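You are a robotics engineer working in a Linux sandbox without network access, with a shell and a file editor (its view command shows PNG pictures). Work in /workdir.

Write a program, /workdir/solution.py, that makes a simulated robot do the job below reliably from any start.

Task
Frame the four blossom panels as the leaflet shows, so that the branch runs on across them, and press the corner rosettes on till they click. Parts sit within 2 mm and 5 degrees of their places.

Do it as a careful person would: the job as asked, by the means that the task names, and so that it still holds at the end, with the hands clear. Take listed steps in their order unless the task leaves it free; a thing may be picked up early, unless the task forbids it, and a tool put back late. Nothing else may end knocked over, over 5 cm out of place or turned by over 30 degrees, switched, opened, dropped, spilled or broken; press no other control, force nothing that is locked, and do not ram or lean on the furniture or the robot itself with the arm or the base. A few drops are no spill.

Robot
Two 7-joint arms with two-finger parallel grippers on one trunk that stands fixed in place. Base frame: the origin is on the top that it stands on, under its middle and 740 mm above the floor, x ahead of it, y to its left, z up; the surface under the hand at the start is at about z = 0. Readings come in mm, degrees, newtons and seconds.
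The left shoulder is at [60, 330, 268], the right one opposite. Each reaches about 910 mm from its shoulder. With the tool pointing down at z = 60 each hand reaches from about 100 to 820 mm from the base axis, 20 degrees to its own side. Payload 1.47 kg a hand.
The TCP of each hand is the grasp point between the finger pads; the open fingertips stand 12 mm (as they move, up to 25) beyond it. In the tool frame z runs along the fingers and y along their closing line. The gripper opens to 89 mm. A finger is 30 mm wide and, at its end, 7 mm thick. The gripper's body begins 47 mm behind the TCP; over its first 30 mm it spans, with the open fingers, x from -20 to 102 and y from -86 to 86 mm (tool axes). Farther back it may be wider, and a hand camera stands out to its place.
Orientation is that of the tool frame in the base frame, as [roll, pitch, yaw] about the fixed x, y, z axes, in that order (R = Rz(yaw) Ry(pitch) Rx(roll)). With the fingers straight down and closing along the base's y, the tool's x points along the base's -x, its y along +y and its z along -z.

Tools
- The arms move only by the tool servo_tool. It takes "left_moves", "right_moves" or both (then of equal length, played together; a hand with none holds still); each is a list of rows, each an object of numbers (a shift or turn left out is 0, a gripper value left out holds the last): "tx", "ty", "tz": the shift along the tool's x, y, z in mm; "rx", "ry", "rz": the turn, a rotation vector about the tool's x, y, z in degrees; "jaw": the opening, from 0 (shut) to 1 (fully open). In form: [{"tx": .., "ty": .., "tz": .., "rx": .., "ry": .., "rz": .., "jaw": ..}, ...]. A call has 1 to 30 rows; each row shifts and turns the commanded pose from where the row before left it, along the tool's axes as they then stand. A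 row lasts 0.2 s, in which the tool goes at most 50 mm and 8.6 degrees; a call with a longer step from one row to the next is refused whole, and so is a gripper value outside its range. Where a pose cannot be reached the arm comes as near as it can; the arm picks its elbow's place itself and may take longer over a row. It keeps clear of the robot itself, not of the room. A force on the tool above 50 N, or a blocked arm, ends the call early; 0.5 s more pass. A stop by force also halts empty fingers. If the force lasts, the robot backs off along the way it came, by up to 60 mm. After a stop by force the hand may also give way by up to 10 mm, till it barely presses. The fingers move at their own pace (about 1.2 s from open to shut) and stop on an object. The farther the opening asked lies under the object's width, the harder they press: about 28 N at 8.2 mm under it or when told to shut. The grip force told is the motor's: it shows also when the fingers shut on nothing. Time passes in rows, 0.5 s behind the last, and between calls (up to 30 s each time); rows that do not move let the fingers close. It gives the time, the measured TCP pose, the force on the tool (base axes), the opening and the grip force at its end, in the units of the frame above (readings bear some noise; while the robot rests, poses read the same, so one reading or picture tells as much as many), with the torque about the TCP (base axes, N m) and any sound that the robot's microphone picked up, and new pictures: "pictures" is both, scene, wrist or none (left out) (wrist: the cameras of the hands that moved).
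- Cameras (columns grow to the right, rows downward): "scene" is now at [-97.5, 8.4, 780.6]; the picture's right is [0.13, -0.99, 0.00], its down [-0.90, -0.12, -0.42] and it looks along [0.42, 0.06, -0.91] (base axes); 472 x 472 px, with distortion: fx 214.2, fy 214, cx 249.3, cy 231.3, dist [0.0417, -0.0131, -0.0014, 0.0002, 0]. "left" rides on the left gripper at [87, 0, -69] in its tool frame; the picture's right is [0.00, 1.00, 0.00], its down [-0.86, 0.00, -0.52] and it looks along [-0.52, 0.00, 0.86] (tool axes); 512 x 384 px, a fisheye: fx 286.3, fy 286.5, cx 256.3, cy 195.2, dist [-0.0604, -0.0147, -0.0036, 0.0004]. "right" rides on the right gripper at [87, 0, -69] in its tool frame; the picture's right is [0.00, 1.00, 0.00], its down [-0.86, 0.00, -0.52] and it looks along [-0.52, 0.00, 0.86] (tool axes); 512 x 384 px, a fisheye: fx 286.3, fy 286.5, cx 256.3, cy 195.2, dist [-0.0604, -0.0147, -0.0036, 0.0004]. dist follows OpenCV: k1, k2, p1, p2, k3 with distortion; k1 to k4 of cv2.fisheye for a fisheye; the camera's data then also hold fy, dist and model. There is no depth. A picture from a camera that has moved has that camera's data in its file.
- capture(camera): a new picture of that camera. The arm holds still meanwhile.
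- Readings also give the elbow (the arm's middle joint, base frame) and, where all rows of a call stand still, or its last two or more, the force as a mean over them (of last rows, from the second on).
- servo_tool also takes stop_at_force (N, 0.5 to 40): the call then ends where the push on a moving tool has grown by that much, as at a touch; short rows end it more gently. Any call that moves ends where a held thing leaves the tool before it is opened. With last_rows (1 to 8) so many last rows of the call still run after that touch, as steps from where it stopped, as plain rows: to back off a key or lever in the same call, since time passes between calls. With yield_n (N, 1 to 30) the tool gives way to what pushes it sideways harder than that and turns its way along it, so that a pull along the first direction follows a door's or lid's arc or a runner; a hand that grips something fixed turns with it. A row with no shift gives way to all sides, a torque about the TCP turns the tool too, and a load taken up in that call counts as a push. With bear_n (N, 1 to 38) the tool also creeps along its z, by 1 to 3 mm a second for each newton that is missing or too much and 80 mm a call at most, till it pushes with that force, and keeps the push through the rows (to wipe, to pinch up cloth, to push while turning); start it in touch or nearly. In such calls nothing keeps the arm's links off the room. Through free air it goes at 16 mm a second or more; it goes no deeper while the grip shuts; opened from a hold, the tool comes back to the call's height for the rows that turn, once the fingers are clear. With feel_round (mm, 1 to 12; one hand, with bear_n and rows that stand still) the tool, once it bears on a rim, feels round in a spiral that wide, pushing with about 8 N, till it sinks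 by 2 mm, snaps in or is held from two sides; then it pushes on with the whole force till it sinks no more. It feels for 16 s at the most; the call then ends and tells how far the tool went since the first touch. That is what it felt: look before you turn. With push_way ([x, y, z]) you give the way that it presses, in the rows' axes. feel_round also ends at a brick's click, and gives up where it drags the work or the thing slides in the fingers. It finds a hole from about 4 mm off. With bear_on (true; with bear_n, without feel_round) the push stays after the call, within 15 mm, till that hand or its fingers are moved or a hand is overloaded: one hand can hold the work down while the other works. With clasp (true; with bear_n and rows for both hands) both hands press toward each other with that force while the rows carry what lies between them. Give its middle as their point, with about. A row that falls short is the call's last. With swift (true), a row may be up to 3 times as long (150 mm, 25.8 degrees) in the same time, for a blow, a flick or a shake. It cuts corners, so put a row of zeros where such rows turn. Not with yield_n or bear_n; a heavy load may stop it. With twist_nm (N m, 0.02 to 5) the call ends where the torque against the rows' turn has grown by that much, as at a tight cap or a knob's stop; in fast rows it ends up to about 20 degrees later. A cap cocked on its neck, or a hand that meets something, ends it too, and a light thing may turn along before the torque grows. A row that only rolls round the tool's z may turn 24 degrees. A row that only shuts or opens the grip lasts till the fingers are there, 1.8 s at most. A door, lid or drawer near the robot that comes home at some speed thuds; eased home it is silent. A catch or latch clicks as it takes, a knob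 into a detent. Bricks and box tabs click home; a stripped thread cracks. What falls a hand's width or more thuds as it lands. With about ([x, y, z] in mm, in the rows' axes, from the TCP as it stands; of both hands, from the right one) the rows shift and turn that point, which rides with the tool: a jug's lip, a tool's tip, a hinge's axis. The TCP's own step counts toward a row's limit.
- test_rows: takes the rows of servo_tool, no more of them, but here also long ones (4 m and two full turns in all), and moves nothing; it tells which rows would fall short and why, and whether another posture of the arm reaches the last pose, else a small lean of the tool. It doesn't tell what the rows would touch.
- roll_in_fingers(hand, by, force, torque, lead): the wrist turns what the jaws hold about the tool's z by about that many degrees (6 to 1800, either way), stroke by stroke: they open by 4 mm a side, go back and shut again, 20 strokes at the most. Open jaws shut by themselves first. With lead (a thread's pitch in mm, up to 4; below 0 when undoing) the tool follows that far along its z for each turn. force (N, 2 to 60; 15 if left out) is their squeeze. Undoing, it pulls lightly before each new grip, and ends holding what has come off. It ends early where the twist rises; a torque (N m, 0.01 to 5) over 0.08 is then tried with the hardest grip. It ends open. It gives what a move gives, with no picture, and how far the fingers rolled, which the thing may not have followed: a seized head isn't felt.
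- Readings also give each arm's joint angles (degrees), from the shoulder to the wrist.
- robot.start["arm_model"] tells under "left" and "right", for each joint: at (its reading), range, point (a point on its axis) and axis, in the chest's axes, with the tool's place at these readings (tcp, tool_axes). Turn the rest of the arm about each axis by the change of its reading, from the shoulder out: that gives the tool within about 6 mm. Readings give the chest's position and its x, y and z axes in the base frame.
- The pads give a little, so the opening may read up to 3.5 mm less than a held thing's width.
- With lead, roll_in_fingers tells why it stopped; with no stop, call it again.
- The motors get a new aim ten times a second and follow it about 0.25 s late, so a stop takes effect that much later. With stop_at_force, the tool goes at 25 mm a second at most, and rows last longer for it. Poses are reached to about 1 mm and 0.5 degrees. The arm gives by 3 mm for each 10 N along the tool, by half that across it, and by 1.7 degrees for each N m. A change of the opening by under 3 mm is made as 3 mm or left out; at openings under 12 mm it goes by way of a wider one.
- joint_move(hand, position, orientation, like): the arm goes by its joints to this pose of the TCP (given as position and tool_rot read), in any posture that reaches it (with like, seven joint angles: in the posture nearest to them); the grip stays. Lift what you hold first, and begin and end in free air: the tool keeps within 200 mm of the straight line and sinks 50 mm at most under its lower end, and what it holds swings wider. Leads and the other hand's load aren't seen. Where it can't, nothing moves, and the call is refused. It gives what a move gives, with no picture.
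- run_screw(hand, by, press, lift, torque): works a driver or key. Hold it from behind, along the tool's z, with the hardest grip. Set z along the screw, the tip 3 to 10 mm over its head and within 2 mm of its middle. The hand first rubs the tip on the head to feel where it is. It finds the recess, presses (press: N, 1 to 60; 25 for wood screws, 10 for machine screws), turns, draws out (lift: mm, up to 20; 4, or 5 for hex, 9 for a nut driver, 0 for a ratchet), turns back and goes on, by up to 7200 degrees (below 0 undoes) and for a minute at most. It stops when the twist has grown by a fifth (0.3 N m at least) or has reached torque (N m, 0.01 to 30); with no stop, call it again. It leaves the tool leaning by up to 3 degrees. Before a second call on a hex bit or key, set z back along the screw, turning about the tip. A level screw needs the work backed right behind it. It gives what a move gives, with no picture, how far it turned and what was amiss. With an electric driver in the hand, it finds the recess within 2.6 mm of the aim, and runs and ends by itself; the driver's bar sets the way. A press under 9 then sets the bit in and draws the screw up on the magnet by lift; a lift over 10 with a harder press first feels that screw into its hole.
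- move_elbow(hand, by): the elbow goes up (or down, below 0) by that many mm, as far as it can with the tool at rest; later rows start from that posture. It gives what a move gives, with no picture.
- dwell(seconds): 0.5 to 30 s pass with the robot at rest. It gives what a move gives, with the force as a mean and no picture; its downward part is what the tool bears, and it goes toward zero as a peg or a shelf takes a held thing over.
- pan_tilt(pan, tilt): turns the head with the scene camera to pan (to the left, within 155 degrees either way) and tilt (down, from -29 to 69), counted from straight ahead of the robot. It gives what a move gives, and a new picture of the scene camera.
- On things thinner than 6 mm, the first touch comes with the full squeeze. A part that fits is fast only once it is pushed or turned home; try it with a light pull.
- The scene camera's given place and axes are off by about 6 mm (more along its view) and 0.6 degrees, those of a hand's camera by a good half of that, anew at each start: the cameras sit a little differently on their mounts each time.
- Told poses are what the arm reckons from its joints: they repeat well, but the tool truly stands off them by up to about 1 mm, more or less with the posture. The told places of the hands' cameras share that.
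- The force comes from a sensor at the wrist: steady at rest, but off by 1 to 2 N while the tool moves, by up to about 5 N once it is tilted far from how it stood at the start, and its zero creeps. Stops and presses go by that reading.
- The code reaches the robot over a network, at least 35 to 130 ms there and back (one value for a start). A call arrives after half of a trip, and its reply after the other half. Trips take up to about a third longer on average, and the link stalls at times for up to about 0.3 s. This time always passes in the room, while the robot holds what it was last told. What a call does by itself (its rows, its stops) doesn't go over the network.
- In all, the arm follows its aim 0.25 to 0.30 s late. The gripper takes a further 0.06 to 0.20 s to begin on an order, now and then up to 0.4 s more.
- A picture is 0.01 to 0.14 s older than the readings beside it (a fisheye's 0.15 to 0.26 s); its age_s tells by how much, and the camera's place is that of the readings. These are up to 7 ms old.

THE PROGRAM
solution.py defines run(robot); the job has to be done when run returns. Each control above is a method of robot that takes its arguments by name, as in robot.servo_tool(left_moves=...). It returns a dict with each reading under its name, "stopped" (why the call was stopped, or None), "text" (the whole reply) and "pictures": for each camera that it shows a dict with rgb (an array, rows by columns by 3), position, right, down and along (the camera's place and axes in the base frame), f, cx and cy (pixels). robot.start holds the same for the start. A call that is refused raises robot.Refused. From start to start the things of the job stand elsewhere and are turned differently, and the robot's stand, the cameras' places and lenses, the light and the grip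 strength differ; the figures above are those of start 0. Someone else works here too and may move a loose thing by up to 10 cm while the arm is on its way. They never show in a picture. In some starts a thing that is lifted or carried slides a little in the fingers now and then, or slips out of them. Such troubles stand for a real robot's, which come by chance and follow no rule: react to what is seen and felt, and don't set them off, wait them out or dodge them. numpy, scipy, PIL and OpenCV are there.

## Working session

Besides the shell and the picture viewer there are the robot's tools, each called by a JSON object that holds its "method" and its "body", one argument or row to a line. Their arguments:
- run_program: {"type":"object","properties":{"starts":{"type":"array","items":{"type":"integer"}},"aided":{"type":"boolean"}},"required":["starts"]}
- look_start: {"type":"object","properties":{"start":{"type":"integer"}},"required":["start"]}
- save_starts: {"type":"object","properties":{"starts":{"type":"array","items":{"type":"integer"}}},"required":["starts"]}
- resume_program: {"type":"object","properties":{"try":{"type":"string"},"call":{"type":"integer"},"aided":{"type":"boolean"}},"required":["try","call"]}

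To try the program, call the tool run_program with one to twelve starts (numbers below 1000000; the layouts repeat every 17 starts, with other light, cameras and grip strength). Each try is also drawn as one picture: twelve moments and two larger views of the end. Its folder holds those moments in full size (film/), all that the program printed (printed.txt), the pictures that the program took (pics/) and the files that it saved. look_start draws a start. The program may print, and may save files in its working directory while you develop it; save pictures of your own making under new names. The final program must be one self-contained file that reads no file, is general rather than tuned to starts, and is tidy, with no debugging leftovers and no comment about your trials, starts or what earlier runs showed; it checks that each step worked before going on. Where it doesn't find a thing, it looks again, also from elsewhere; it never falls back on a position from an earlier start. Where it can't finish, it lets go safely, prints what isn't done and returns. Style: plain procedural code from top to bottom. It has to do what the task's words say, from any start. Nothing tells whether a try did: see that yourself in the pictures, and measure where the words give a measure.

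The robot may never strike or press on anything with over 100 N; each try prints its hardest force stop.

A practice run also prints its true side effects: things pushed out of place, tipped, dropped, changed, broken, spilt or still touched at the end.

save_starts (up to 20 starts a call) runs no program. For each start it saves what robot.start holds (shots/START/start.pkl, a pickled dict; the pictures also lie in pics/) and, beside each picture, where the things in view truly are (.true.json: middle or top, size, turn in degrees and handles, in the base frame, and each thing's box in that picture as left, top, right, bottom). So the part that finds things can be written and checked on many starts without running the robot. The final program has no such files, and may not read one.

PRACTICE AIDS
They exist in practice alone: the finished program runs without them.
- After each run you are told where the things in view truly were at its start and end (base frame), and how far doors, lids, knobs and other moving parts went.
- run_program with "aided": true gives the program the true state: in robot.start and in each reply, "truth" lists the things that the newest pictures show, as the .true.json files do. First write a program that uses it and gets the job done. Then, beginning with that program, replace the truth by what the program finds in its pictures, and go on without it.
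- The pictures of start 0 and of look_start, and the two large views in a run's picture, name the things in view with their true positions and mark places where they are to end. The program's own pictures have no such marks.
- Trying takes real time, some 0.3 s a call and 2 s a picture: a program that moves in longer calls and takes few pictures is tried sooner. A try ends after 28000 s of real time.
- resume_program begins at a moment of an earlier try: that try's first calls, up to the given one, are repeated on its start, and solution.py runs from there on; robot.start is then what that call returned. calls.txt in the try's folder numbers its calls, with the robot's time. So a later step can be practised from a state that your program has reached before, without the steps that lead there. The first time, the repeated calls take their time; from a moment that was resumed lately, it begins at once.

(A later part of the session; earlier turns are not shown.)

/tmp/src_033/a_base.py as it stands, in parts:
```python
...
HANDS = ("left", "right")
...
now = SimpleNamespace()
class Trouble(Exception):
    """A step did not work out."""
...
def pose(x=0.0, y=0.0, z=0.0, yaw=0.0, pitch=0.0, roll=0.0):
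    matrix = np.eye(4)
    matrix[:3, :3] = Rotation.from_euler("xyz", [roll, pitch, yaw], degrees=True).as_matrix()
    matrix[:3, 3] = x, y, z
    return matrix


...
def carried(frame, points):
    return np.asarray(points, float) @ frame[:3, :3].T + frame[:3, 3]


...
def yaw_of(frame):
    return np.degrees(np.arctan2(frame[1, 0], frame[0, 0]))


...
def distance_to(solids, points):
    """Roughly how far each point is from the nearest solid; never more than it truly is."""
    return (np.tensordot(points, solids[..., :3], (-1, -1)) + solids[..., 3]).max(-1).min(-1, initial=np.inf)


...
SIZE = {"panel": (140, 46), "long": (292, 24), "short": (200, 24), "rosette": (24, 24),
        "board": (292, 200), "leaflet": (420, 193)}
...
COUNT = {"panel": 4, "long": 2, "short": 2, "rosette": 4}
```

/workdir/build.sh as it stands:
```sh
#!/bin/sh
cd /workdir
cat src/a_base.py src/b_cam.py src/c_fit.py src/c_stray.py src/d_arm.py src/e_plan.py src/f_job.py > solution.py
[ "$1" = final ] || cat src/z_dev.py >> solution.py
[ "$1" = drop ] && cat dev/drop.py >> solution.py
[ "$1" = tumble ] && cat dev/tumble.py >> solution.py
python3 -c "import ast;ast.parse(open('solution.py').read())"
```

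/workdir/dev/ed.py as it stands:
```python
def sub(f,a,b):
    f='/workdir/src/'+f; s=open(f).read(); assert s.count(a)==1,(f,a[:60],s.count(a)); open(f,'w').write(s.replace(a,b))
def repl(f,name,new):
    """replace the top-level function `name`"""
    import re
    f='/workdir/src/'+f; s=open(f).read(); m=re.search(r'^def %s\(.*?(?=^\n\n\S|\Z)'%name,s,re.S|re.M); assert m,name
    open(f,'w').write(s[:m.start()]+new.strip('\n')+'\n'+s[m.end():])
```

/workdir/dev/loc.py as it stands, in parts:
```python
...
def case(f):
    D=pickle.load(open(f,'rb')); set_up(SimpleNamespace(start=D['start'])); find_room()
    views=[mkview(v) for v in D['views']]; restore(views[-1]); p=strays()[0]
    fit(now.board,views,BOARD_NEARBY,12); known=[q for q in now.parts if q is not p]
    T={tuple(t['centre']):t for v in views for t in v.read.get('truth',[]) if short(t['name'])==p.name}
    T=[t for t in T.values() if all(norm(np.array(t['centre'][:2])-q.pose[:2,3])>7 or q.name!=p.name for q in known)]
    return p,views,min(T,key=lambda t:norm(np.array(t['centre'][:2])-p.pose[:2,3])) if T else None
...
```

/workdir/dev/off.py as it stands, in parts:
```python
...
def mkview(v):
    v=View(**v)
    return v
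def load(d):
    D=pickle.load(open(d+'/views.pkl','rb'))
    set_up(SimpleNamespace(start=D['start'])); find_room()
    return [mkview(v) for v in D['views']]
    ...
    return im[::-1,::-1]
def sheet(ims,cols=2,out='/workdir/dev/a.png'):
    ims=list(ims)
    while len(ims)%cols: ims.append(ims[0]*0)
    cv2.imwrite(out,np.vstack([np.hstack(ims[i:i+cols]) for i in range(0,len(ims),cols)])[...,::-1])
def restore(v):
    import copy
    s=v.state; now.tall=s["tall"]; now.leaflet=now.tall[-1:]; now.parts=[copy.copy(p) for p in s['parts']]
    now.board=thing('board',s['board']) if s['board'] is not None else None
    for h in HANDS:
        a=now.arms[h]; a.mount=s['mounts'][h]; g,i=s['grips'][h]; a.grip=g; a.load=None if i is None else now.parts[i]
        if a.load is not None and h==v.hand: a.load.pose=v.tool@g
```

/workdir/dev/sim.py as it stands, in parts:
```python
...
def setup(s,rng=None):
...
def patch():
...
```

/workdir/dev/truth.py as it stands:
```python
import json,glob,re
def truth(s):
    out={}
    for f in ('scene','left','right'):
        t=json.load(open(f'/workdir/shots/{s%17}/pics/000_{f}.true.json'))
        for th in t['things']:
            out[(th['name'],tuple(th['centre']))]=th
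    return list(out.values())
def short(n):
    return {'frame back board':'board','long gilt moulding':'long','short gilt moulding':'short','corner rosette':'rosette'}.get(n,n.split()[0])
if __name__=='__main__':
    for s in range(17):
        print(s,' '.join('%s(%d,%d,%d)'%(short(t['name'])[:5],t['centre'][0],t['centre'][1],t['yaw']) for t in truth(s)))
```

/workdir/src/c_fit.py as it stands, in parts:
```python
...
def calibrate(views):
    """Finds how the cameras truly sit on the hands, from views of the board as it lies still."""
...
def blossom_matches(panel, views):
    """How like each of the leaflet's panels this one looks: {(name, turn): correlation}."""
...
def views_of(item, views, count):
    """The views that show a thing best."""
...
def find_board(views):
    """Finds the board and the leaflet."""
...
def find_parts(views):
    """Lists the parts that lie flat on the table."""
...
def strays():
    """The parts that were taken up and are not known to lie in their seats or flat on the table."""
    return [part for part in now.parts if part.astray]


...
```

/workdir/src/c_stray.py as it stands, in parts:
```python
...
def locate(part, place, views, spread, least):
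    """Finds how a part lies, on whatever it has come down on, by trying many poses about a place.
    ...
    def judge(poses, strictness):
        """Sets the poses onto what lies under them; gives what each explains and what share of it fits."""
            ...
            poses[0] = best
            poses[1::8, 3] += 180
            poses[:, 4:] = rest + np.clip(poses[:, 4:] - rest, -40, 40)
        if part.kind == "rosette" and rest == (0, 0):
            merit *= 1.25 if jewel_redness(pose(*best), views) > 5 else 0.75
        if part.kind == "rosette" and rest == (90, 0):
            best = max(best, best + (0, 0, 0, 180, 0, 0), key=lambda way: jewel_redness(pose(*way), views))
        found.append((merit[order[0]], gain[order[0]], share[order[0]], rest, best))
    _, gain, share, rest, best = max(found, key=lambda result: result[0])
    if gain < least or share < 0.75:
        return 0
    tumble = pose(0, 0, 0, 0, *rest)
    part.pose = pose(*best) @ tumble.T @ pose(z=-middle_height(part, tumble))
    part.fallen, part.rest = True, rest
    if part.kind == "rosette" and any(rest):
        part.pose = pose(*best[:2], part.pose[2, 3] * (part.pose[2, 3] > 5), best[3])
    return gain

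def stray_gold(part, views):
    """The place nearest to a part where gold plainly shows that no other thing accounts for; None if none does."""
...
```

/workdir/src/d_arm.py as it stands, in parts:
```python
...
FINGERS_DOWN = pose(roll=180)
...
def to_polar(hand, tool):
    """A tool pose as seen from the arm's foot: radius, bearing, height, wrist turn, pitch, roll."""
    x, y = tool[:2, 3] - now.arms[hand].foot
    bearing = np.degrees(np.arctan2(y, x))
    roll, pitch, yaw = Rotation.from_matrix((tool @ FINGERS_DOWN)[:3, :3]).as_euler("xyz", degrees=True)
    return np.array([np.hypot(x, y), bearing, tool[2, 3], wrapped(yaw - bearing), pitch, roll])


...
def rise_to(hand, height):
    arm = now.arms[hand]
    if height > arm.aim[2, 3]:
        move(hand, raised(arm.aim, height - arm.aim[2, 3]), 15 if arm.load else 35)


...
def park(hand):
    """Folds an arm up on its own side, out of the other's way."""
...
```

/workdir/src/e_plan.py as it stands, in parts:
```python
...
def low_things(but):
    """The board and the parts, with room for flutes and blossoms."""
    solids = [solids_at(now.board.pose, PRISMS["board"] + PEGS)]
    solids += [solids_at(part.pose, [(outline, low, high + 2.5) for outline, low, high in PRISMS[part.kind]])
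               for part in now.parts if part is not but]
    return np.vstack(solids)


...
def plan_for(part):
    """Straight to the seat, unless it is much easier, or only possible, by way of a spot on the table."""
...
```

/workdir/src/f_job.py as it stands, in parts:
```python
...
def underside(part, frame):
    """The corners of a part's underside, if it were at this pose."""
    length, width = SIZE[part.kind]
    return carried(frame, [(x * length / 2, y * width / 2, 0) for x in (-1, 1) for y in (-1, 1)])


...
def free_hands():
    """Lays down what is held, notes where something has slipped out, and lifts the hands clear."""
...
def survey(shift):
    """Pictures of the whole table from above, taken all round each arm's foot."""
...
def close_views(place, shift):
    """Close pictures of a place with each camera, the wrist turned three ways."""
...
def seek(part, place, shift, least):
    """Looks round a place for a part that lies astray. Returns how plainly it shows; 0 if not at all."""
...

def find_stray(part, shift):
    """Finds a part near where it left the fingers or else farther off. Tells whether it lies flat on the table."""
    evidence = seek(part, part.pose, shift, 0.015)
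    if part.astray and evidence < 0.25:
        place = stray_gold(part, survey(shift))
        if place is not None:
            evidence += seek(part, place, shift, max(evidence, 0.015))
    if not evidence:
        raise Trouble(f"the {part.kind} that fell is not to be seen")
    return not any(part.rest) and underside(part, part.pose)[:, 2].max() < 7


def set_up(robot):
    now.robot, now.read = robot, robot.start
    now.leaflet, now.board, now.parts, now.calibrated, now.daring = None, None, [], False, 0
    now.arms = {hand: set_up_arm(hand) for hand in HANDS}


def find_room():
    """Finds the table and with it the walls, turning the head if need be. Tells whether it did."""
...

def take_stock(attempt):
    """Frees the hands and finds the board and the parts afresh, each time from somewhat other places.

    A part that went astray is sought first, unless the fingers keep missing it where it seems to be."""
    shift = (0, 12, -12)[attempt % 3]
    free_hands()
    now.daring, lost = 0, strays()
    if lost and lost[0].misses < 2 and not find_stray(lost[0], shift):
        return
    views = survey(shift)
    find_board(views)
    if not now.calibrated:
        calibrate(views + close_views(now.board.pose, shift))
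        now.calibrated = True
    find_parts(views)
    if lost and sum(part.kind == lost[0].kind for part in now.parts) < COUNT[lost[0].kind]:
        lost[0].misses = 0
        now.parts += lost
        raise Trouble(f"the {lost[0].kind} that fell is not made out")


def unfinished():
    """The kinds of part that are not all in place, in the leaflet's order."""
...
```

```bash
cd /workdir && export PYTHONPATH=dev:$PYTHONPATH OMP_NUM_THREADS=1 OPENBLAS_NUM_THREADS=1 && cat > /tmp/d1.py <<'E'
from loc import *
import inspect, solution as S
src=inspect.getsource(S.locate).replace("    _, gain, share, rest, best = max(","    print(*[(round(f[0],3),round(f[1],3),round(f[2],2),f[3],f[4].round()) for f in found],sep='\\n'); print(judge(np.array([[390,-368,8,-155,0,0.]]),1))\n    _, gain, share, rest, best = max(")
exec(src,S.__dict__)
p,views,t=case('dev/cases/panel_049_225_025.pkl'); p.rest=(0,0); S.locate(p,p.pose,views,55,0.015)
ims=[v.lens['rgb'] for v in views]
cv2.imwrite('dev/a.png',cv2.resize(np.vstack([np.hstack(ims[:3]),np.hstack(ims[3:])]),None,fx=.7,fy=.7)[...,::-1])
E
python3 /tmp/d1.py | sed 's/np.float64//g'
```

```text
Traceback (most recent call last):
  File "/tmp/d1.py", line 4, in <module>
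    exec(src,S.__dict__)
    ~~~~^^^^^^^^^^^^^^^^
  File "<string>", line 1
    def g(*a, **k):
IndentationError: unexpected indent
```

View /workdir/dev/a.png

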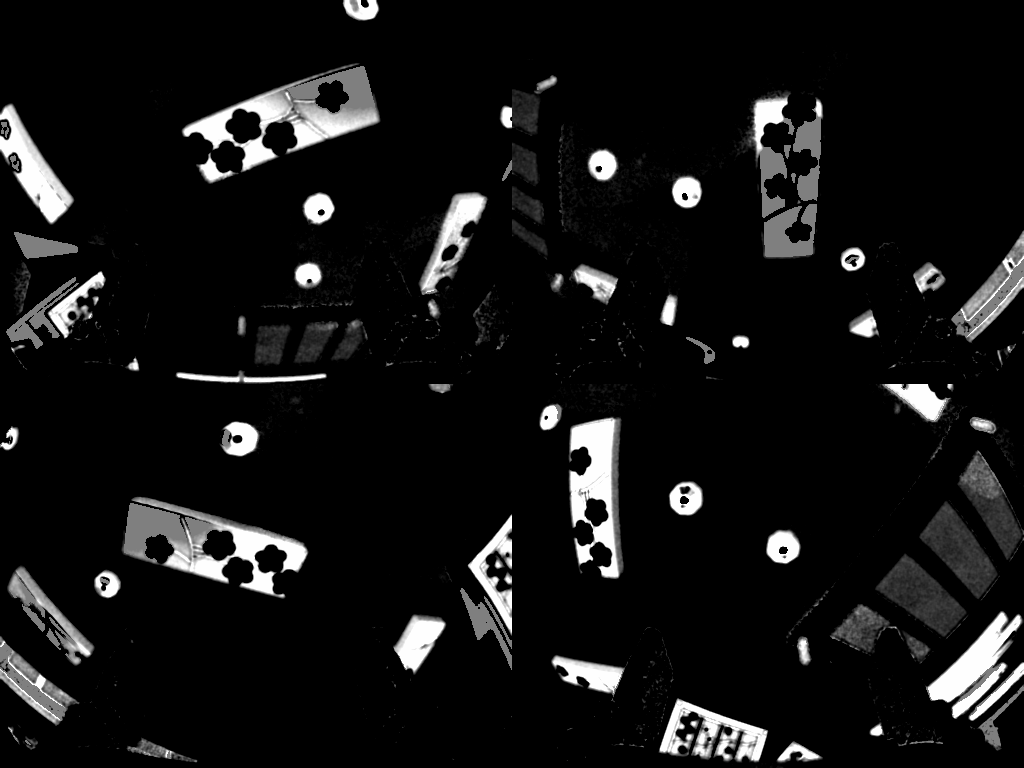

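```bash
cd /workdir && export PYTHONPATH=dev:$PYTHONPATH OMP_NUM_THREADS=1 OPENBLAS_NUM_THREADS=1 && ./build.sh final && python3 /tmp/d1.py | sed 's/np.float64//g'
```

```text
((0.057), (0.063), (0.72), (0, 0), array([ 390., -368.,   10., -154.,    2.,    0.]))
((-0.104), (-0.08), (0.45), (0, 90), array([ 389., -361.,   25.,  204.,    1.,   90.]))
((-0.099), (-0.072), (0.43), (0, -90), array([ 387., -359.,   24., -155.,    0.,  -87.]))
((-0.125), (-0.11), (0.41), (180, 0), array([ 392., -368.,   10.,   26.,  179.,   -0.]))
(array([0.04]), array([0.7]))
```

```bash
cd /workdir && export PYTHONPATH=dev:$PYTHONPATH OMP_NUM_THREADS=1 OPENBLAS_NUM_THREADS=1 && cat > dev/t23.py <<'E'
from off import *
from multiprocessing import Pool
import os
def one(d):
    try: D=pickle.load(open(d+'/views.pkl','rb')); set_up(SimpleNamespace(start=D['start'])); find_room()
    except Exception as e: return []
    sv=[mkview(v) for v in D['views'] if v['state']['board'] is None]
    nx=[v for v in D['views'] if v['state']['parts']]
    if not nx: return []
    restore(mkview(nx[0])); out=[]
    for p in now.parts:
        if p.kind=='panel':
            m=sorted(blossom_matches(p,views_of(p,sv,3)).values()); out.append((round(m[-1],2),round(m[-2],2),p.name,d[5:]))
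    return out
if __name__=='__main__':
    ds=[d for d in sorted(glob.glob('runs/0[234]*_start*')) if os.path.exists(d+'/views.pkl')]
    R=sorted(sum(Pool(2).map(one,ds),[])); print(len(R),np.quantile([r[0] for r in R],[0,.01,.1,.5,.9])); print(*R[:8],sep='\n')
    from loc import case
    for f in ('panel_020_127_063','panel_020_127_096'):
        p,views,t=case('dev/cases/%s.pkl'%f); c=t['centre']; p.pose=pose(c[0],c[1],c[2]-9,0 if '063' in f else 2); print(max(blossom_matches(p,views[:3]).values()),max(blossom_matches(p,views[3:]).values()))
E
python3 dev/t23.py | sed 's/np.float64//g'
```

```text
340 [0.26 0.39 0.62 0.78 0.84]
((0.26), (0.05), 'red', '049_start225')
((0.29), (0.01), 'red', '029_start157')
((0.3), (0.08), 'red', '021_start123')
((0.37), (0.05), 'red', '026_start140')
((0.42), (0.26), 'white', '049_start231')
((0.46), (0.16), 'blue', '021_start123')
((0.48), (0.3), 'white', '031_start163')
((0.49), (0.01), 'white', '026_start147')
0.21196187178955223 0.28764219724267753
-0.05513770341264936 0.06663421320589892
```

```bash
cd /workdir && export PYTHONPATH=dev:$PYTHONPATH OMP_NUM_THREADS=1 OPENBLAS_NUM_THREADS=1 && cat > /tmp/e5.py <<'E'
from ed import *
sub('c_stray.py','share < 0.75','share < 0.65')
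repl('f_job.py','find_stray','''def find_stray(part, shift):
    """Looks for a part near where it left the fingers or else farther off. Returns how plainly it shows."""
    evidence = seek(part, part.pose, shift, 0.015)
    if part.astray and evidence < 0.25:
        place = stray_gold(part, survey(shift))
        if place is not None:
            evidence = max(evidence, seek(part, place, shift, max(evidence, 0.015)))
    return evidence


def lies_flat(part):
    return not any(part.rest) and underside(part, part.pose)[:, 2].max() < 7


def is_listed(part):
    """Whether a part that went astray is among those that were found afresh."""
    found = [other for other in now.parts if other.kind == part.kind]
    return len(found) == COUNT[part.kind] or any(norm((other.pose - part.pose)[:3, 3]) < 12 for other in found)
''')
repl('f_job.py','take_stock','''def take_stock(attempt):
    """Frees the hands and finds the board and the parts afresh, each time from somewhat other places.

    A part that went astray is sought first, unless the fingers keep missing it where it seems to be."""
    shift = (0, 12, -12)[attempt % 3]
    free_hands()
    now.daring, lost = 0, next(iter(strays()), None)
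    evidence = find_stray(lost, shift) if lost and lost.misses < 2 else 0
    if evidence > 0.15 and not lies_flat(lost):
        return
    views = survey(shift)
    find_board(views)
    if not now.calibrated:
        calibrate(views + close_views(now.board.pose, shift))
        now.calibrated = True
    find_parts(views)
    if lost and not is_listed(lost):
        lost.misses = 0
        now.parts.append(lost)
        if not evidence:
            raise Trouble(f"the {lost.kind} that fell is not to be seen")
''')
E
python3 /tmp/e5.py && ./build.sh && cat > dev/mc.py <<'E'
"""parts moved by up to 100 mm: is there still a plan?"""
from sim import *
import os
from multiprocessing import Pool
def free(p):
    L,W=SIZE[p.kind]; pts=carried(p.pose,[(x,y,8) for x in np.linspace(-L/2,L/2,12) for y in (-W/2,0,W/2)])
    loc=carried(inv(now.table),pts)[:,:2]
    return (abs(loc)<np.array(now.table_size)/2-10).all() and distance_to(low_things(p),pts).min()>4 and distance_to(now.tall[3:],pts).min()>10
def one(a):
    s,seed=a; rng=np.random.default_rng(seed*17+s); out=[]
    R=setup(s)
    for h in HANDS: rise_to(h,330)
    for h in HANDS: park(h)
    for p in list(now.parts):
        P0=p.pose
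        for k in range(20):
            a,d=rng.uniform(0,2*np.pi),rng.uniform(40,100); p.pose=pose(d*np.cos(a),d*np.sin(a))@P0
            if free(p): break
        else: p.pose=P0; continue
        keep=now.parts; order=list(COUNT)
        now.parts=[q for q in keep if order.index(q.kind)>=order.index(p.kind)]
        t=time.time(); P=p.pose
        for now.daring in (0,7):
            plan=plan_for(p)
            if plan: break
        out.append((s,p.name,P[:2,3].round().tolist(),round(yaw_of(P)),plan is not None,now.daring,round(time.time()-t),[to_polar(h,P@FINGERS_DOWN)[[0,3]].round().tolist() for h in HANDS]))
        now.parts=keep; p.pose=P0; now.daring=0
    return out
if __name__=='__main__':
    patch()
    R=sum(Pool(2).map(one,[(s,k) for s in range(17) for k in range(int(sys.argv[1]),int(sys.argv[2]))],1),[])
    print(len(R),'none',sum(not r[4] for r in R),'daring',sum(r[4] and r[5]>0 for r in R))
    for r in R:
        if not r[4]: print(*r)
    pickle.dump(R,open('/tmp/mc_%s.pkl'%sys.argv[1],'wb'))
E
time python3 dev/mc.py 0 6
```

```text
1220 none 14 daring 6
0 long [288.0, 307.0] -3 False 7 2 [[230.0, 3.0], [677.0, -73.0]]
1 rosette [79.0, -1.0] -94 False 7 9 [[332.0, -7.0], [330.0, 180.0]]
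2 short [402.0, 450.0] -179 False 7 2 [[363.0, 162.0], [852.0, 115.0]]
4 pink [158.0, -286.0] -86 False 7 37 [[624.0, -5.0], [107.0, -110.0]]
4 pink [156.0, -299.0] -86 False 7 35 [[637.0, -5.0], [101.0, -104.0]]
5 white [559.0, -150.0] -174 False 7 2 [[692.0, -130.0], [530.0, 166.0]]
6 rosette [150.0, -313.0] 16 False 7 23 [[649.0, 98.0], [91.0, 5.0]]
9 long [365.0, 486.0] 2 False 7 2 [[343.0, -25.0], [872.0, -67.0]]
10 rosette [465.0, -281.0] 112 False 7 10 [[733.0, 169.0], [408.0, 106.0]]
13 rosette [75.0, -15.0] 7 False 7 9 [[345.0, 95.0], [316.0, -80.0]]
14 short [810.0, 435.0] -73 False 7 1 [[757.0, -81.0], [1071.0, -119.0]]
14 short [827.0, 475.0] -73 False 7 1 [[780.0, -84.0], [1111.0, -119.0]]
14 short [776.0, 540.0] -73 False 7 1 [[746.0, -89.0], [1127.0, -124.0]]
16 red [680.0, -158.0] 169 False 7 2 [[789.0, -153.0], [643.0, 154.0]]
real	5m28.679s
user	10m44.721s
sys	0m0.904s
```

```bash
cd /workdir && cat build.sh && wc -l src/* && cat src/a_base.py src/e_plan.py
```

```text
#!/bin/sh
cd /workdir
cat src/a_base.py src/b_cam.py src/c_fit.py src/c_stray.py src/d_arm.py src/e_plan.py src/f_job.py > solution.py
[ "$1" = final ] || cat src/z_dev.py >> solution.py
[ "$1" = drop ] && cat dev/drop.py >> solution.py
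[ "$1" = tumble ] && cat dev/tumble.py >> solution.py
python3 -c "import ast;ast.parse(open('solution.py').read())"
  149 src/a_base.py
   90 src/b_cam.py
  359 src/c_fit.py
  152 src/c_stray.py
  352 src/d_arm.py
  256 src/e_plan.py
  457 src/f_job.py
   35 src/t_survey.py
   62 src/z_dev.py
 1912 total
"""Frames the four blossom panels: panels, long mouldings, short mouldings, rosettes.

Lengths are in mm and angles in degrees. A pose is a 4 x 4 matrix. A part's own frame has its
origin in the middle of its underside and x along its length.
"""
from contextlib import suppress
from itertools import islice, product
from types import SimpleNamespace

import cv2
import numpy as np
from numpy.linalg import inv, norm
from scipy.ndimage import gaussian_filter1d, map_coordinates
from scipy.spatial.transform import Rotation

HANDS = ("left", "right")
OTHER = {"left": "right", "right": "left"}
OUTWARD = {"left": 1, "right": -1}

# What the program knows at present: the last readings, the arms and the things on the table.
now = SimpleNamespace()


class Trouble(Exception):
    """A step did not work out."""


# ---------------------------------------------------------------- poses and solids

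def pose(x=0.0, y=0.0, z=0.0, yaw=0.0, pitch=0.0, roll=0.0):
    matrix = np.eye(4)
    matrix[:3, :3] = Rotation.from_euler("xyz", [roll, pitch, yaw], degrees=True).as_matrix()
    matrix[:3, 3] = x, y, z
    return matrix


def from_step(step):
    """The pose for a shift and a rotation vector."""
    matrix = np.eye(4)
    matrix[:3, :3] = cv2.Rodrigues(np.radians(step[3:6]))[0]
    matrix[:3, 3] = step[:3]
    return matrix


def step_between(start, end):
    """Shift and rotation vector from one pose to another, in the axes of the first."""
    change = inv(start) @ end
    return np.r_[change[:3, 3], Rotation.from_matrix(change[:3, :3]).as_rotvec(degrees=True)]


def carried(frame, points):
    return np.asarray(points, float) @ frame[:3, :3].T + frame[:3, 3]


def raised(frame, by):
    return pose(z=by) @ frame


def yaw_of(frame):
    return np.degrees(np.arctan2(frame[1, 0], frame[0, 0]))


def wrapped(angle):
    return (angle + 180) % 360 - 180


def unit(vectors):
    return vectors / (norm(vectors, axis=-1, keepdims=True) + 1e-12)


def prism(outline, low, high):
    """An upright convex prism, as ten planes (outward normal and offset), some of them repeated."""
    outline = np.asarray(outline, float)
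    along = unit(np.roll(outline, -1, 0) - outline)
    normals = np.c_[along[:, 1], -along[:, 0]]
    sides = np.c_[normals, np.zeros(len(outline)), -(normals * outline).sum(1)]
    return np.resize(np.vstack([sides, [0, 0, 1, -high], [0, 0, -1, low]]), (10, 4))


def oblong(x0, x1, y0, y1):
    (x0, x1), (y0, y1) = sorted((x0, x1)), sorted((y0, y1))
    return [(x0, y0), (x1, y0), (x1, y1), (x0, y1)]


def octagon(radius, x=0.0, y=0.0):
    """An octagon with flats toward x and y; the radius is that of its corners."""
    angles = np.radians(np.arange(22.5, 360, 45))
    return np.c_[x + radius * np.cos(angles), y + radius * np.sin(angles)]


def solids_at(frame, prisms):
    return np.array([prism(*shape) for shape in prisms]).reshape(-1, 10, 4) @ inv(frame)


def distance_to(solids, points):
    """Roughly how far each point is from the nearest solid; never more than it truly is."""
    return (np.tensordot(points, solids[..., :3], (-1, -1)) + solids[..., 3]).max(-1).min(-1, initial=np.inf)


def ray_lengths(solids, eye, rays):
    """How far each ray goes till it meets each solid (infinite where it misses)."""
    rate = np.tensordot(rays, solids[..., :3], (-1, -1)) + 1e-12
    reach = -(solids[..., :3] @ eye + solids[..., 3]) / rate
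    enter = np.where(rate < 0, reach, 0).max(-1)
    leave = np.where(rate > 0, reach, np.inf).min(-1)
    return np.where(enter < leave, enter, np.inf)


# ---------------------------------------------------------------- the kit

POCKET = (46.6, 140.6)
POCKET_X = (-93, -31, 31, 93)
POCKET_FLOOR, BOARD_TOP, FRAME_TOP, PEG_TOP, ROSETTE_TOP = 9, 12, 32, 40, 47
PEG_X, PEG_Y = 134, 88
CORNERS = list(product((-PEG_X, PEG_X), (-PEG_Y, PEG_Y)))

# The leaflet's picture: the panels from left to right, with the middles of their blossoms.
BLOSSOMS = {
    "white": [(54, -12), (15.5, 3)],
    "pink": [(33, -8), (0.5, 10), (-58, -8)],
    "red": [(62, 8), (44, -10), (-19, 7), (-44, -10)],
    "blue": [(39, 9), (-7, -8), (-27, 11), (-48, -8), (-67, 8)],
}

# Each kind of thing as prisms (outline, low, high), and its length and width.
PRISMS = {
    "panel": [(oblong(-70, 70, -23, 23), 0, 15.7)],
    "long": [(oblong(-121.5, 121.5, -12, 12), 0, 17.7)]
            + [(oblong(s * 121, s * 146, -12, 12), 0, 10) for s in (-1, 1)],
    "short": [(oblong(-76, 76, -12, 12), 0, 17.7)]
             + [(oblong(s * 75.5, s * 100, -12, 12), 10, 20) for s in (-1, 1)],
    "rosette": [(octagon(13.4), 0, 8), (octagon(11.3), 7.5, 11)],
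    "board": [(oblong(-146, 146, -100, 100), 0, POCKET_FLOOR)]
             + [(oblong(-146, 146, s * 71.5, s * 100), 8, BOARD_TOP) for s in (-1, 1)]
             + [(oblong(s * 117.5, s * 146, -99, 99), 8, BOARD_TOP) for s in (-1, 1)]
             + [(oblong(x - 6.5, x + 6.5, -99, 99), 8, BOARD_TOP) for x in (-62, 0, 62)],
}
# What is not gold on a part: the blossoms and a rosette's jewel.
TRIM = {name: [(octagon(11.8, *middle), 15, 18.5) for middle in middles] for name, middles in BLOSSOMS.items()}
TRIM["rosette"] = [(octagon(5), 10, 14.5)]
FLUTES = {"long": [(oblong(-115, 115, -8, 8), 15, 21)], "short": [(oblong(-70, 70, -8, 8), 15, 21)]}
PEGS = [(octagon(4.5, x, y), BOARD_TOP, PEG_TOP) for x, y in CORNERS]
SIZE = {"panel": (140, 46), "long": (292, 24), "short": (200, 24), "rosette": (24, 24),
        "board": (292, 200), "leaflet": (420, 193)}
THICKNESS = {"panel": 15.7, "long": 20, "short": 20, "rosette": 11}
LEAFLET_HEIGHT = 265

# The parts in the leaflet's order, and how many there are of each.
COUNT = {"panel": 4, "long": 2, "short": 2, "rosette": 4}


# ---------------------------------------------------------------- planning a transfer

HOVER = 55
GRIP_HEIGHT = {"panel": 6.5, "long": 11, "short": 11, "rosette": 2}
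# Where along a part to grip it so that the camera sees its near end; the best place first.
SIGHTED_SHIFTS = {"panel": (-16, -2, 14, 32), "long": (57, 68, 82), "short": (14, 27, 43, 60), "rosette": (0,)}
BLIND_SHIFTS = {"panel": (50, -34, -50), "long": (20, -20, -60, 100), "short": (-25, -55), "rosette": (-8, 8)}
# A panel that lies on its face is taken by one end and tipped over the other.
END_SHIFTS = (-40,)
PEG_PLAY = 0.6


def free_seats(part):
    """The poses on the board in which this part may still go."""
    if part.kind == "panel":
        seats = [pose(POCKET_X[list(BLOSSOMS).index(part.name)], 0, POCKET_FLOOR, 90)]
    elif part.kind == "long":
        seats = [pose(0, s * (PEG_Y + PEG_PLAY), BOARD_TOP, yaw) for s in (-1, 1) for yaw in (0, 180)]
    elif part.kind == "short":
        seats = [pose(s * (PEG_X + PEG_PLAY), 0, BOARD_TOP, yaw) for s in (-1, 1) for yaw in (90, 270)]
    else:
        seats = [pose(x, y, FRAME_TOP, yaw) for x, y in CORNERS for yaw in np.arange(22.5, 360, 45)]
    return [seat for seat in seats if all(norm(seat[:2, 3] - done.seat[:2, 3]) > 5 for done in seated(part.kind))]


def is_round(part):
    return part.kind == "rosette" and not any(part.rest)


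def grasps(part, awkward):
    """Tool poses in a part's frame, each with a cost. Awkward ones will do only to move it aside."""
    kind, width, face_down = part.kind, width_of(part), part.rest[0] > 90
    turns = range(0, 360, 45 if is_round(part) else 180)
    shifts = SIGHTED_SHIFTS[kind] + (BLIND_SHIFTS[kind] if awkward else ())
    if face_down and kind == "panel":
        shifts = END_SHIFTS
    leans = (0, 15, -12, 30) + ((-24, -32, 42, 52) if awkward else ()) + (67,) * face_down
    for turn, shift, lean, higher in product(turns, shifts, leans, (0, 3) if awkward else (0,)):
        cost = abs(lean) / (10 if awkward else 4) + abs(shift - shifts[0]) / 30 + higher
        height = GRIP_HEIGHT[kind] + (SIZE[kind][1] - width) / 2 + higher + 15 * abs(np.sin(np.radians(lean)))
        if kind == "rosette":
            corner = min(1 + 15 * np.cos(np.radians(lean)), 11)
            shift = np.clip(shift * (abs(lean) < 20) + lean / 2.5, -corner, corner)
        tips = pose(yaw=turn) @ pose(shift, 0, height, pitch=-lean) @ FINGERS_DOWN
        yield tips @ pose(z=-finger_length(width)), cost


def strain(hand, tools):
    """How hard these tool poses are for an arm; infinite where they are plainly out of its reach."""
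    wrist = tools[..., :3, 3] - 247 * tools[..., :3, 2] - [*now.arms[hand].foot, 268]
    radius = norm(wrist[..., :2], axis=-1)
    bearing = np.arctan2(wrist[..., 1], wrist[..., 0])
    turn = wrapped(np.degrees(np.arctan2(tools[..., 1, 0], tools[..., 0, 0]) - bearing))
    possible = (radius > 190) & (abs(norm(wrist, axis=-1) - 488) < 252) & (abs(turn) < 165)
    lean = np.degrees(np.arccos(np.clip(-tools[..., 2, 2], -1, 1)))
    return np.where(possible, ((radius - 450) / 230) ** 4 + (turn / 150) ** 4 + (lean / 54) ** 8, np.inf)


def low_things(but):
    """The board and the parts, with room for flutes and blossoms."""
    solids = [solids_at(now.board.pose, PRISMS["board"] + PEGS)]
    solids += [solids_at(part.pose, [(outline, low, high + 2.5) for outline, low, high in PRISMS[part.kind]])
               for part in now.parts if part is not but]
    return np.vstack(solids)


def lowest_fingertip(tool, gap):
    return carried(tool, [(x, 0, finger_length(gap)) for x in (-15, 15)])[:, 2].min()


def body_height(tool, gap):
    """How high the lowest point of the gripper's body is."""
    balls = hand_balls(gap)
    body = balls_at(tool, balls[balls[:, 2] < -40])
    return (body[:, 2] - body[:, 3]).min()


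def leans_far(tool):
    """Such a hand needs more room, as its body and the forearm come down beside it."""
    return tool[2, 2] > -0.7


def body_gap(things, tool, gap):
    """How far the gripper's body is from these things."""
    balls = hand_balls(gap)
    body = balls_at(tool, balls[balls[:, 2] < -40])
    return (distance_to(things, body[:, :3]) - body[:, 3]).min() - 12 * leans_far(tool)


def opening_for(hand, part, tool):
    """How far to open to take a part with the tool at this pose; None where there is no room."""
    things = low_things(part)
    for gap, margin in ((width_of(part) + 15, 3), (width_of(part) + 8, 1)):
        fingers = balls_at(tool, np.array([
            (x, side * (gap / 2 + radius), finger_length(gap) - back, radius) for x in (-11.5, -4, 4, 11.5)
            for side in (-1, 1) for back, radius in ((3, 3.5), (11, 3.5), (25, 7))]))
        room = min((distance_to(things, fingers[:, :3]) - fingers[:, 3]).min(), body_gap(things, tool, gap))
        if (room > margin and body_height(tool, gap) > 15
                and clearance(hand, [tool, raised(tool, HOVER)], hand_balls(gap)) >= 4 + 40 * leans_far(tool)):
            return gap
    return None


def hover_over(target):
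    return raised(target, HOVER + (3 - target[2, 3] if target[2, 2] > 0.8 else 20))


def way_up(part, tool):
    """The way on which a tool lifts a part; one that lies at an arm's foot is drawn away from it first."""
    outline = carried(part.pose, EDGES[part.kind][:, 0])[:, :2]
    away = min((point - arm.foot for point in outline for arm in now.arms.values()), key=norm)
    clear = pose(*unit(away) * max(FOOT_RADIUS + 25 - norm(away), 0), 4) @ tool
    return line(tool, clear, 8) + line(clear, raised(clear, HOVER - 4), 15)


def rehearse(hand, part, grasp, gap, target):
    """Goes through a transfer in the model and asks the robot. Returns the stage that fails, if any."""
    empty = hand_balls(gap)
    loaded = np.vstack([empty, load_balls(part.kind, inv(grasp))])
    over_part, at_part = raised(part.pose, HOVER) @ grasp, part.pose @ grasp
    over_target, at_target = hover_over(target) @ grasp, target @ grasp
    cramped = leans_far(at_target) and body_gap(low_things(part), at_target, gap) < 3
    if cramped or clearance(hand, [over_target, at_target], loaded) < 4 + 40 * leans_far(at_target):
        return "room"
    park(OTHER[hand])
    legs, joints, start = [], joint_angles(hand), now.arms[hand].aim
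    for stage, over, at, up, balls in (("take", over_part, at_part, way_up(part, at_part), empty),
                                       ("put", over_target, at_target, line(at_target, over_target), loaded)):
        way = next(free_ways(hand, joints, start, over, balls, spare=3), None)
        dip = line(over, at) + up
        track = way and joints_along(hand, way[1], dip)
        if not track or clearance(hand, dip, empty, track) < 0:
            return stage
        legs, joints, start = legs + way[0] + [line(over, at), up], track[-1], up[-1]
        if not in_reach(hand, legs):
            return stage
    return None


def alike(tools, others):
    """For each pose, how many of the others are much the same."""
    apart = (tools[..., None, :3, :] - np.reshape(others, (-1, 4, 4))[:, :3]) * [60, 60, 60, 1]
    return (norm(apart, axis=(-2, -1)) < 22).sum(-1)


def plan_transfer(part, targets, costs, awkward):
    """The easiest way that works to bring a part to one of these poses; None if there is none.

    What has been tried before, and is needed again because it failed, counts as less easy."""
    if not len(targets):
        return None
    takes, table = [], []
    for (grasp, cost), hand in product(list(grasps(part, awkward)), HANDS):
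        tool, tried = part.pose @ grasp, now.arms[hand].tried
        cost += strain(hand, tool) + 0.5 * now.arms[hand].parked + alike(tool, tried)
        gap = np.isfinite(cost) and opening_for(hand, part, tool)
        if gap and body_height(targets[0] @ grasp, gap) > 3 and lowest_fingertip(targets[0] @ grasp, gap) > -3:
            takes.append((hand, grasp, gap))
            cost += gap < width_of(part) + 10
            table.append(cost + costs + strain(hand, targets @ grasp) + alike(targets @ grasp, tried))
    table, effort = np.array(table), 0
    while effort < 150 and np.isfinite(table).any():
        take, index = np.unravel_index(table.argmin(), table.shape)
        hand, grasp, gap = takes[take]
        failed = rehearse(hand, part, grasp, gap, targets[index])
        if failed is None:
            return SimpleNamespace(hand=hand, grasp=grasp, gap=gap, target=targets[index], seat=None,
                                   cost=table[take, index])
        table[take, slice(None) if failed == "take" else index] = np.inf
        table[take] += 0.1 + 0.5 * (norm((targets - targets[index])[:, :3] * [100, 100, 100, 1], axis=(1, 2)) < 100)
        effort += 0.1 if failed == "room" else 1
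    return None


def free_spots(part):
    """Level poses on the table at which a part would lie well clear of all else, and the room round each."""
    length, width = SIZE[part.kind]
    x, y = np.array(now.table_size) / 2 - 32
    places = np.array([now.table @ pose(*at) for at in product(np.arange(-x, x, 35), np.arange(-y, y, 35))])
    turns = [pose(yaw=yaw) for yaw in range(0, 45 if is_round(part) else 360, 30)]
    spots = (places[:, None] @ turns).reshape(-1, 4, 4)
    things, room = low_things(part), np.inf
    for along in np.linspace(-1, 1, length // 30 + 1) * (length - width) / 2:
        points = (spots @ [along, 0, 11, 1])[:, :3]
        to_edge = ((x, y) - abs(carried(inv(now.table), points)[:, :2])).min(1)
        room = np.minimum(room, np.minimum(to_edge, distance_to(things, points) - width / 2))
        free = (room > 28) & (distance_to(now.tall, points) > width / 2 + 75)
        spots, room = spots[free], room[free]
    return spots, room


def can_seat(hand, kind, grasp, seat):
    """Whether a hand could hold a part at its seat with this grasp."""
    target = now.board.pose @ seat
    loaded = np.vstack([hand_balls(SIZE[kind][1] + 8), load_balls(kind, inv(grasp))])
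    tools = [hover_over(target) @ grasp, target @ grasp]
    if not np.isfinite(strain(hand, tools[1])) or clearance(hand, tools, loaded) < 4:
        return False
    track = [upright(hand, tool) for tool in tools]
    return all(joints is not None for joints in track) and clearance(hand, tools, loaded, track, other_arm=False) >= 5


def plan_righting(part):
    """A transfer after which a tumbled part is let go turned back so far that it may tip upright.

    Where there is no room for that even when daring, the part is only moved to where there is more."""
    pitch, roll = part.rest
    tumble, turn = pose(pitch=pitch, roll=roll), pose(pitch=-0.62 * pitch, roll=-min(0.56 * roll, 57))
    height = middle_height(part, turn @ tumble) + (6 if pitch else 2)
    tipped = raised(turn, height) @ pose(z=-middle_height(part, tumble))
    (spots, room), found = free_spots(part), part.pose
    away, cramped = norm(spots[:, :2, 3] - found[:2, 3], axis=1), (np.maximum(120 - room, 0) / 30) ** 2
    choices = [(spots @ tipped, cramped + away / 400)]
    if now.daring:
        onward = np.min([strain(hand, spots @ grasp) + strain(hand, spots @ tipped @ grasp)
                         for (grasp, _), hand in product(grasps(part, True), HANDS)], axis=0)
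        hemmed_in = (np.maximum(260 - distance_to(now.tall, spots[:, :3, 3] + (0, 0, 11)), 0) / 60) ** 2
        choices.append((spots, cramped + hemmed_in + onward + 8 * (away < 80)))
    for targets, costs in choices:
        plans = []
        for yaw in range(0, 360, 45) if part.kind == "rosette" and pitch > 90 else [0]:
            part.pose = found @ pose(yaw=yaw)
            plans.append((plan_transfer(part, targets, costs, True), part.pose))
        if any(plan for plan, _ in plans):
            plan, part.pose = min(plans, key=lambda pair: pair[0].cost if pair[0] else np.inf)
            return plan
    return None


def plan_relay(part):
    """A transfer to a free spot from which the part is easy to bring to its seat."""
    spots = free_spots(part)[0]
    onward = np.full(len(spots), np.inf)
    for (grasp, cost), hand in product(list(grasps(part, False)), HANDS):
        seats = [seat for seat in free_seats(part) if can_seat(hand, part.kind, grasp, seat)]
        if seats:
            cost += strain(hand, now.board.pose @ np.array(seats) @ grasp).min()
            onward = np.minimum(onward, cost + 2 * strain(hand, spots @ grasp))
    onward += norm(spots[:, :2, 3] - part.pose[:2, 3], axis=1) / 400 + 5 * alike(spots, part.pose)
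    return plan_transfer(part, spots, onward, True)


def plan_for(part):
    """Straight to the seat, unless it is much easier, or only possible, by way of a spot on the table."""
    if part.astray:
        return plan_righting(part) if any(part.rest) else plan_relay(part)
    plan = plan_transfer(part, now.board.pose @ np.array(free_seats(part)), 0, False)
    if plan:
        plan.seat = inv(now.board.pose) @ plan.target
    if plan is None or plan.cost > 5:
        relay = plan_relay(part)
        if relay and (plan is None or relay.cost + 2 < plan.cost):
            return relay
    return plan
```

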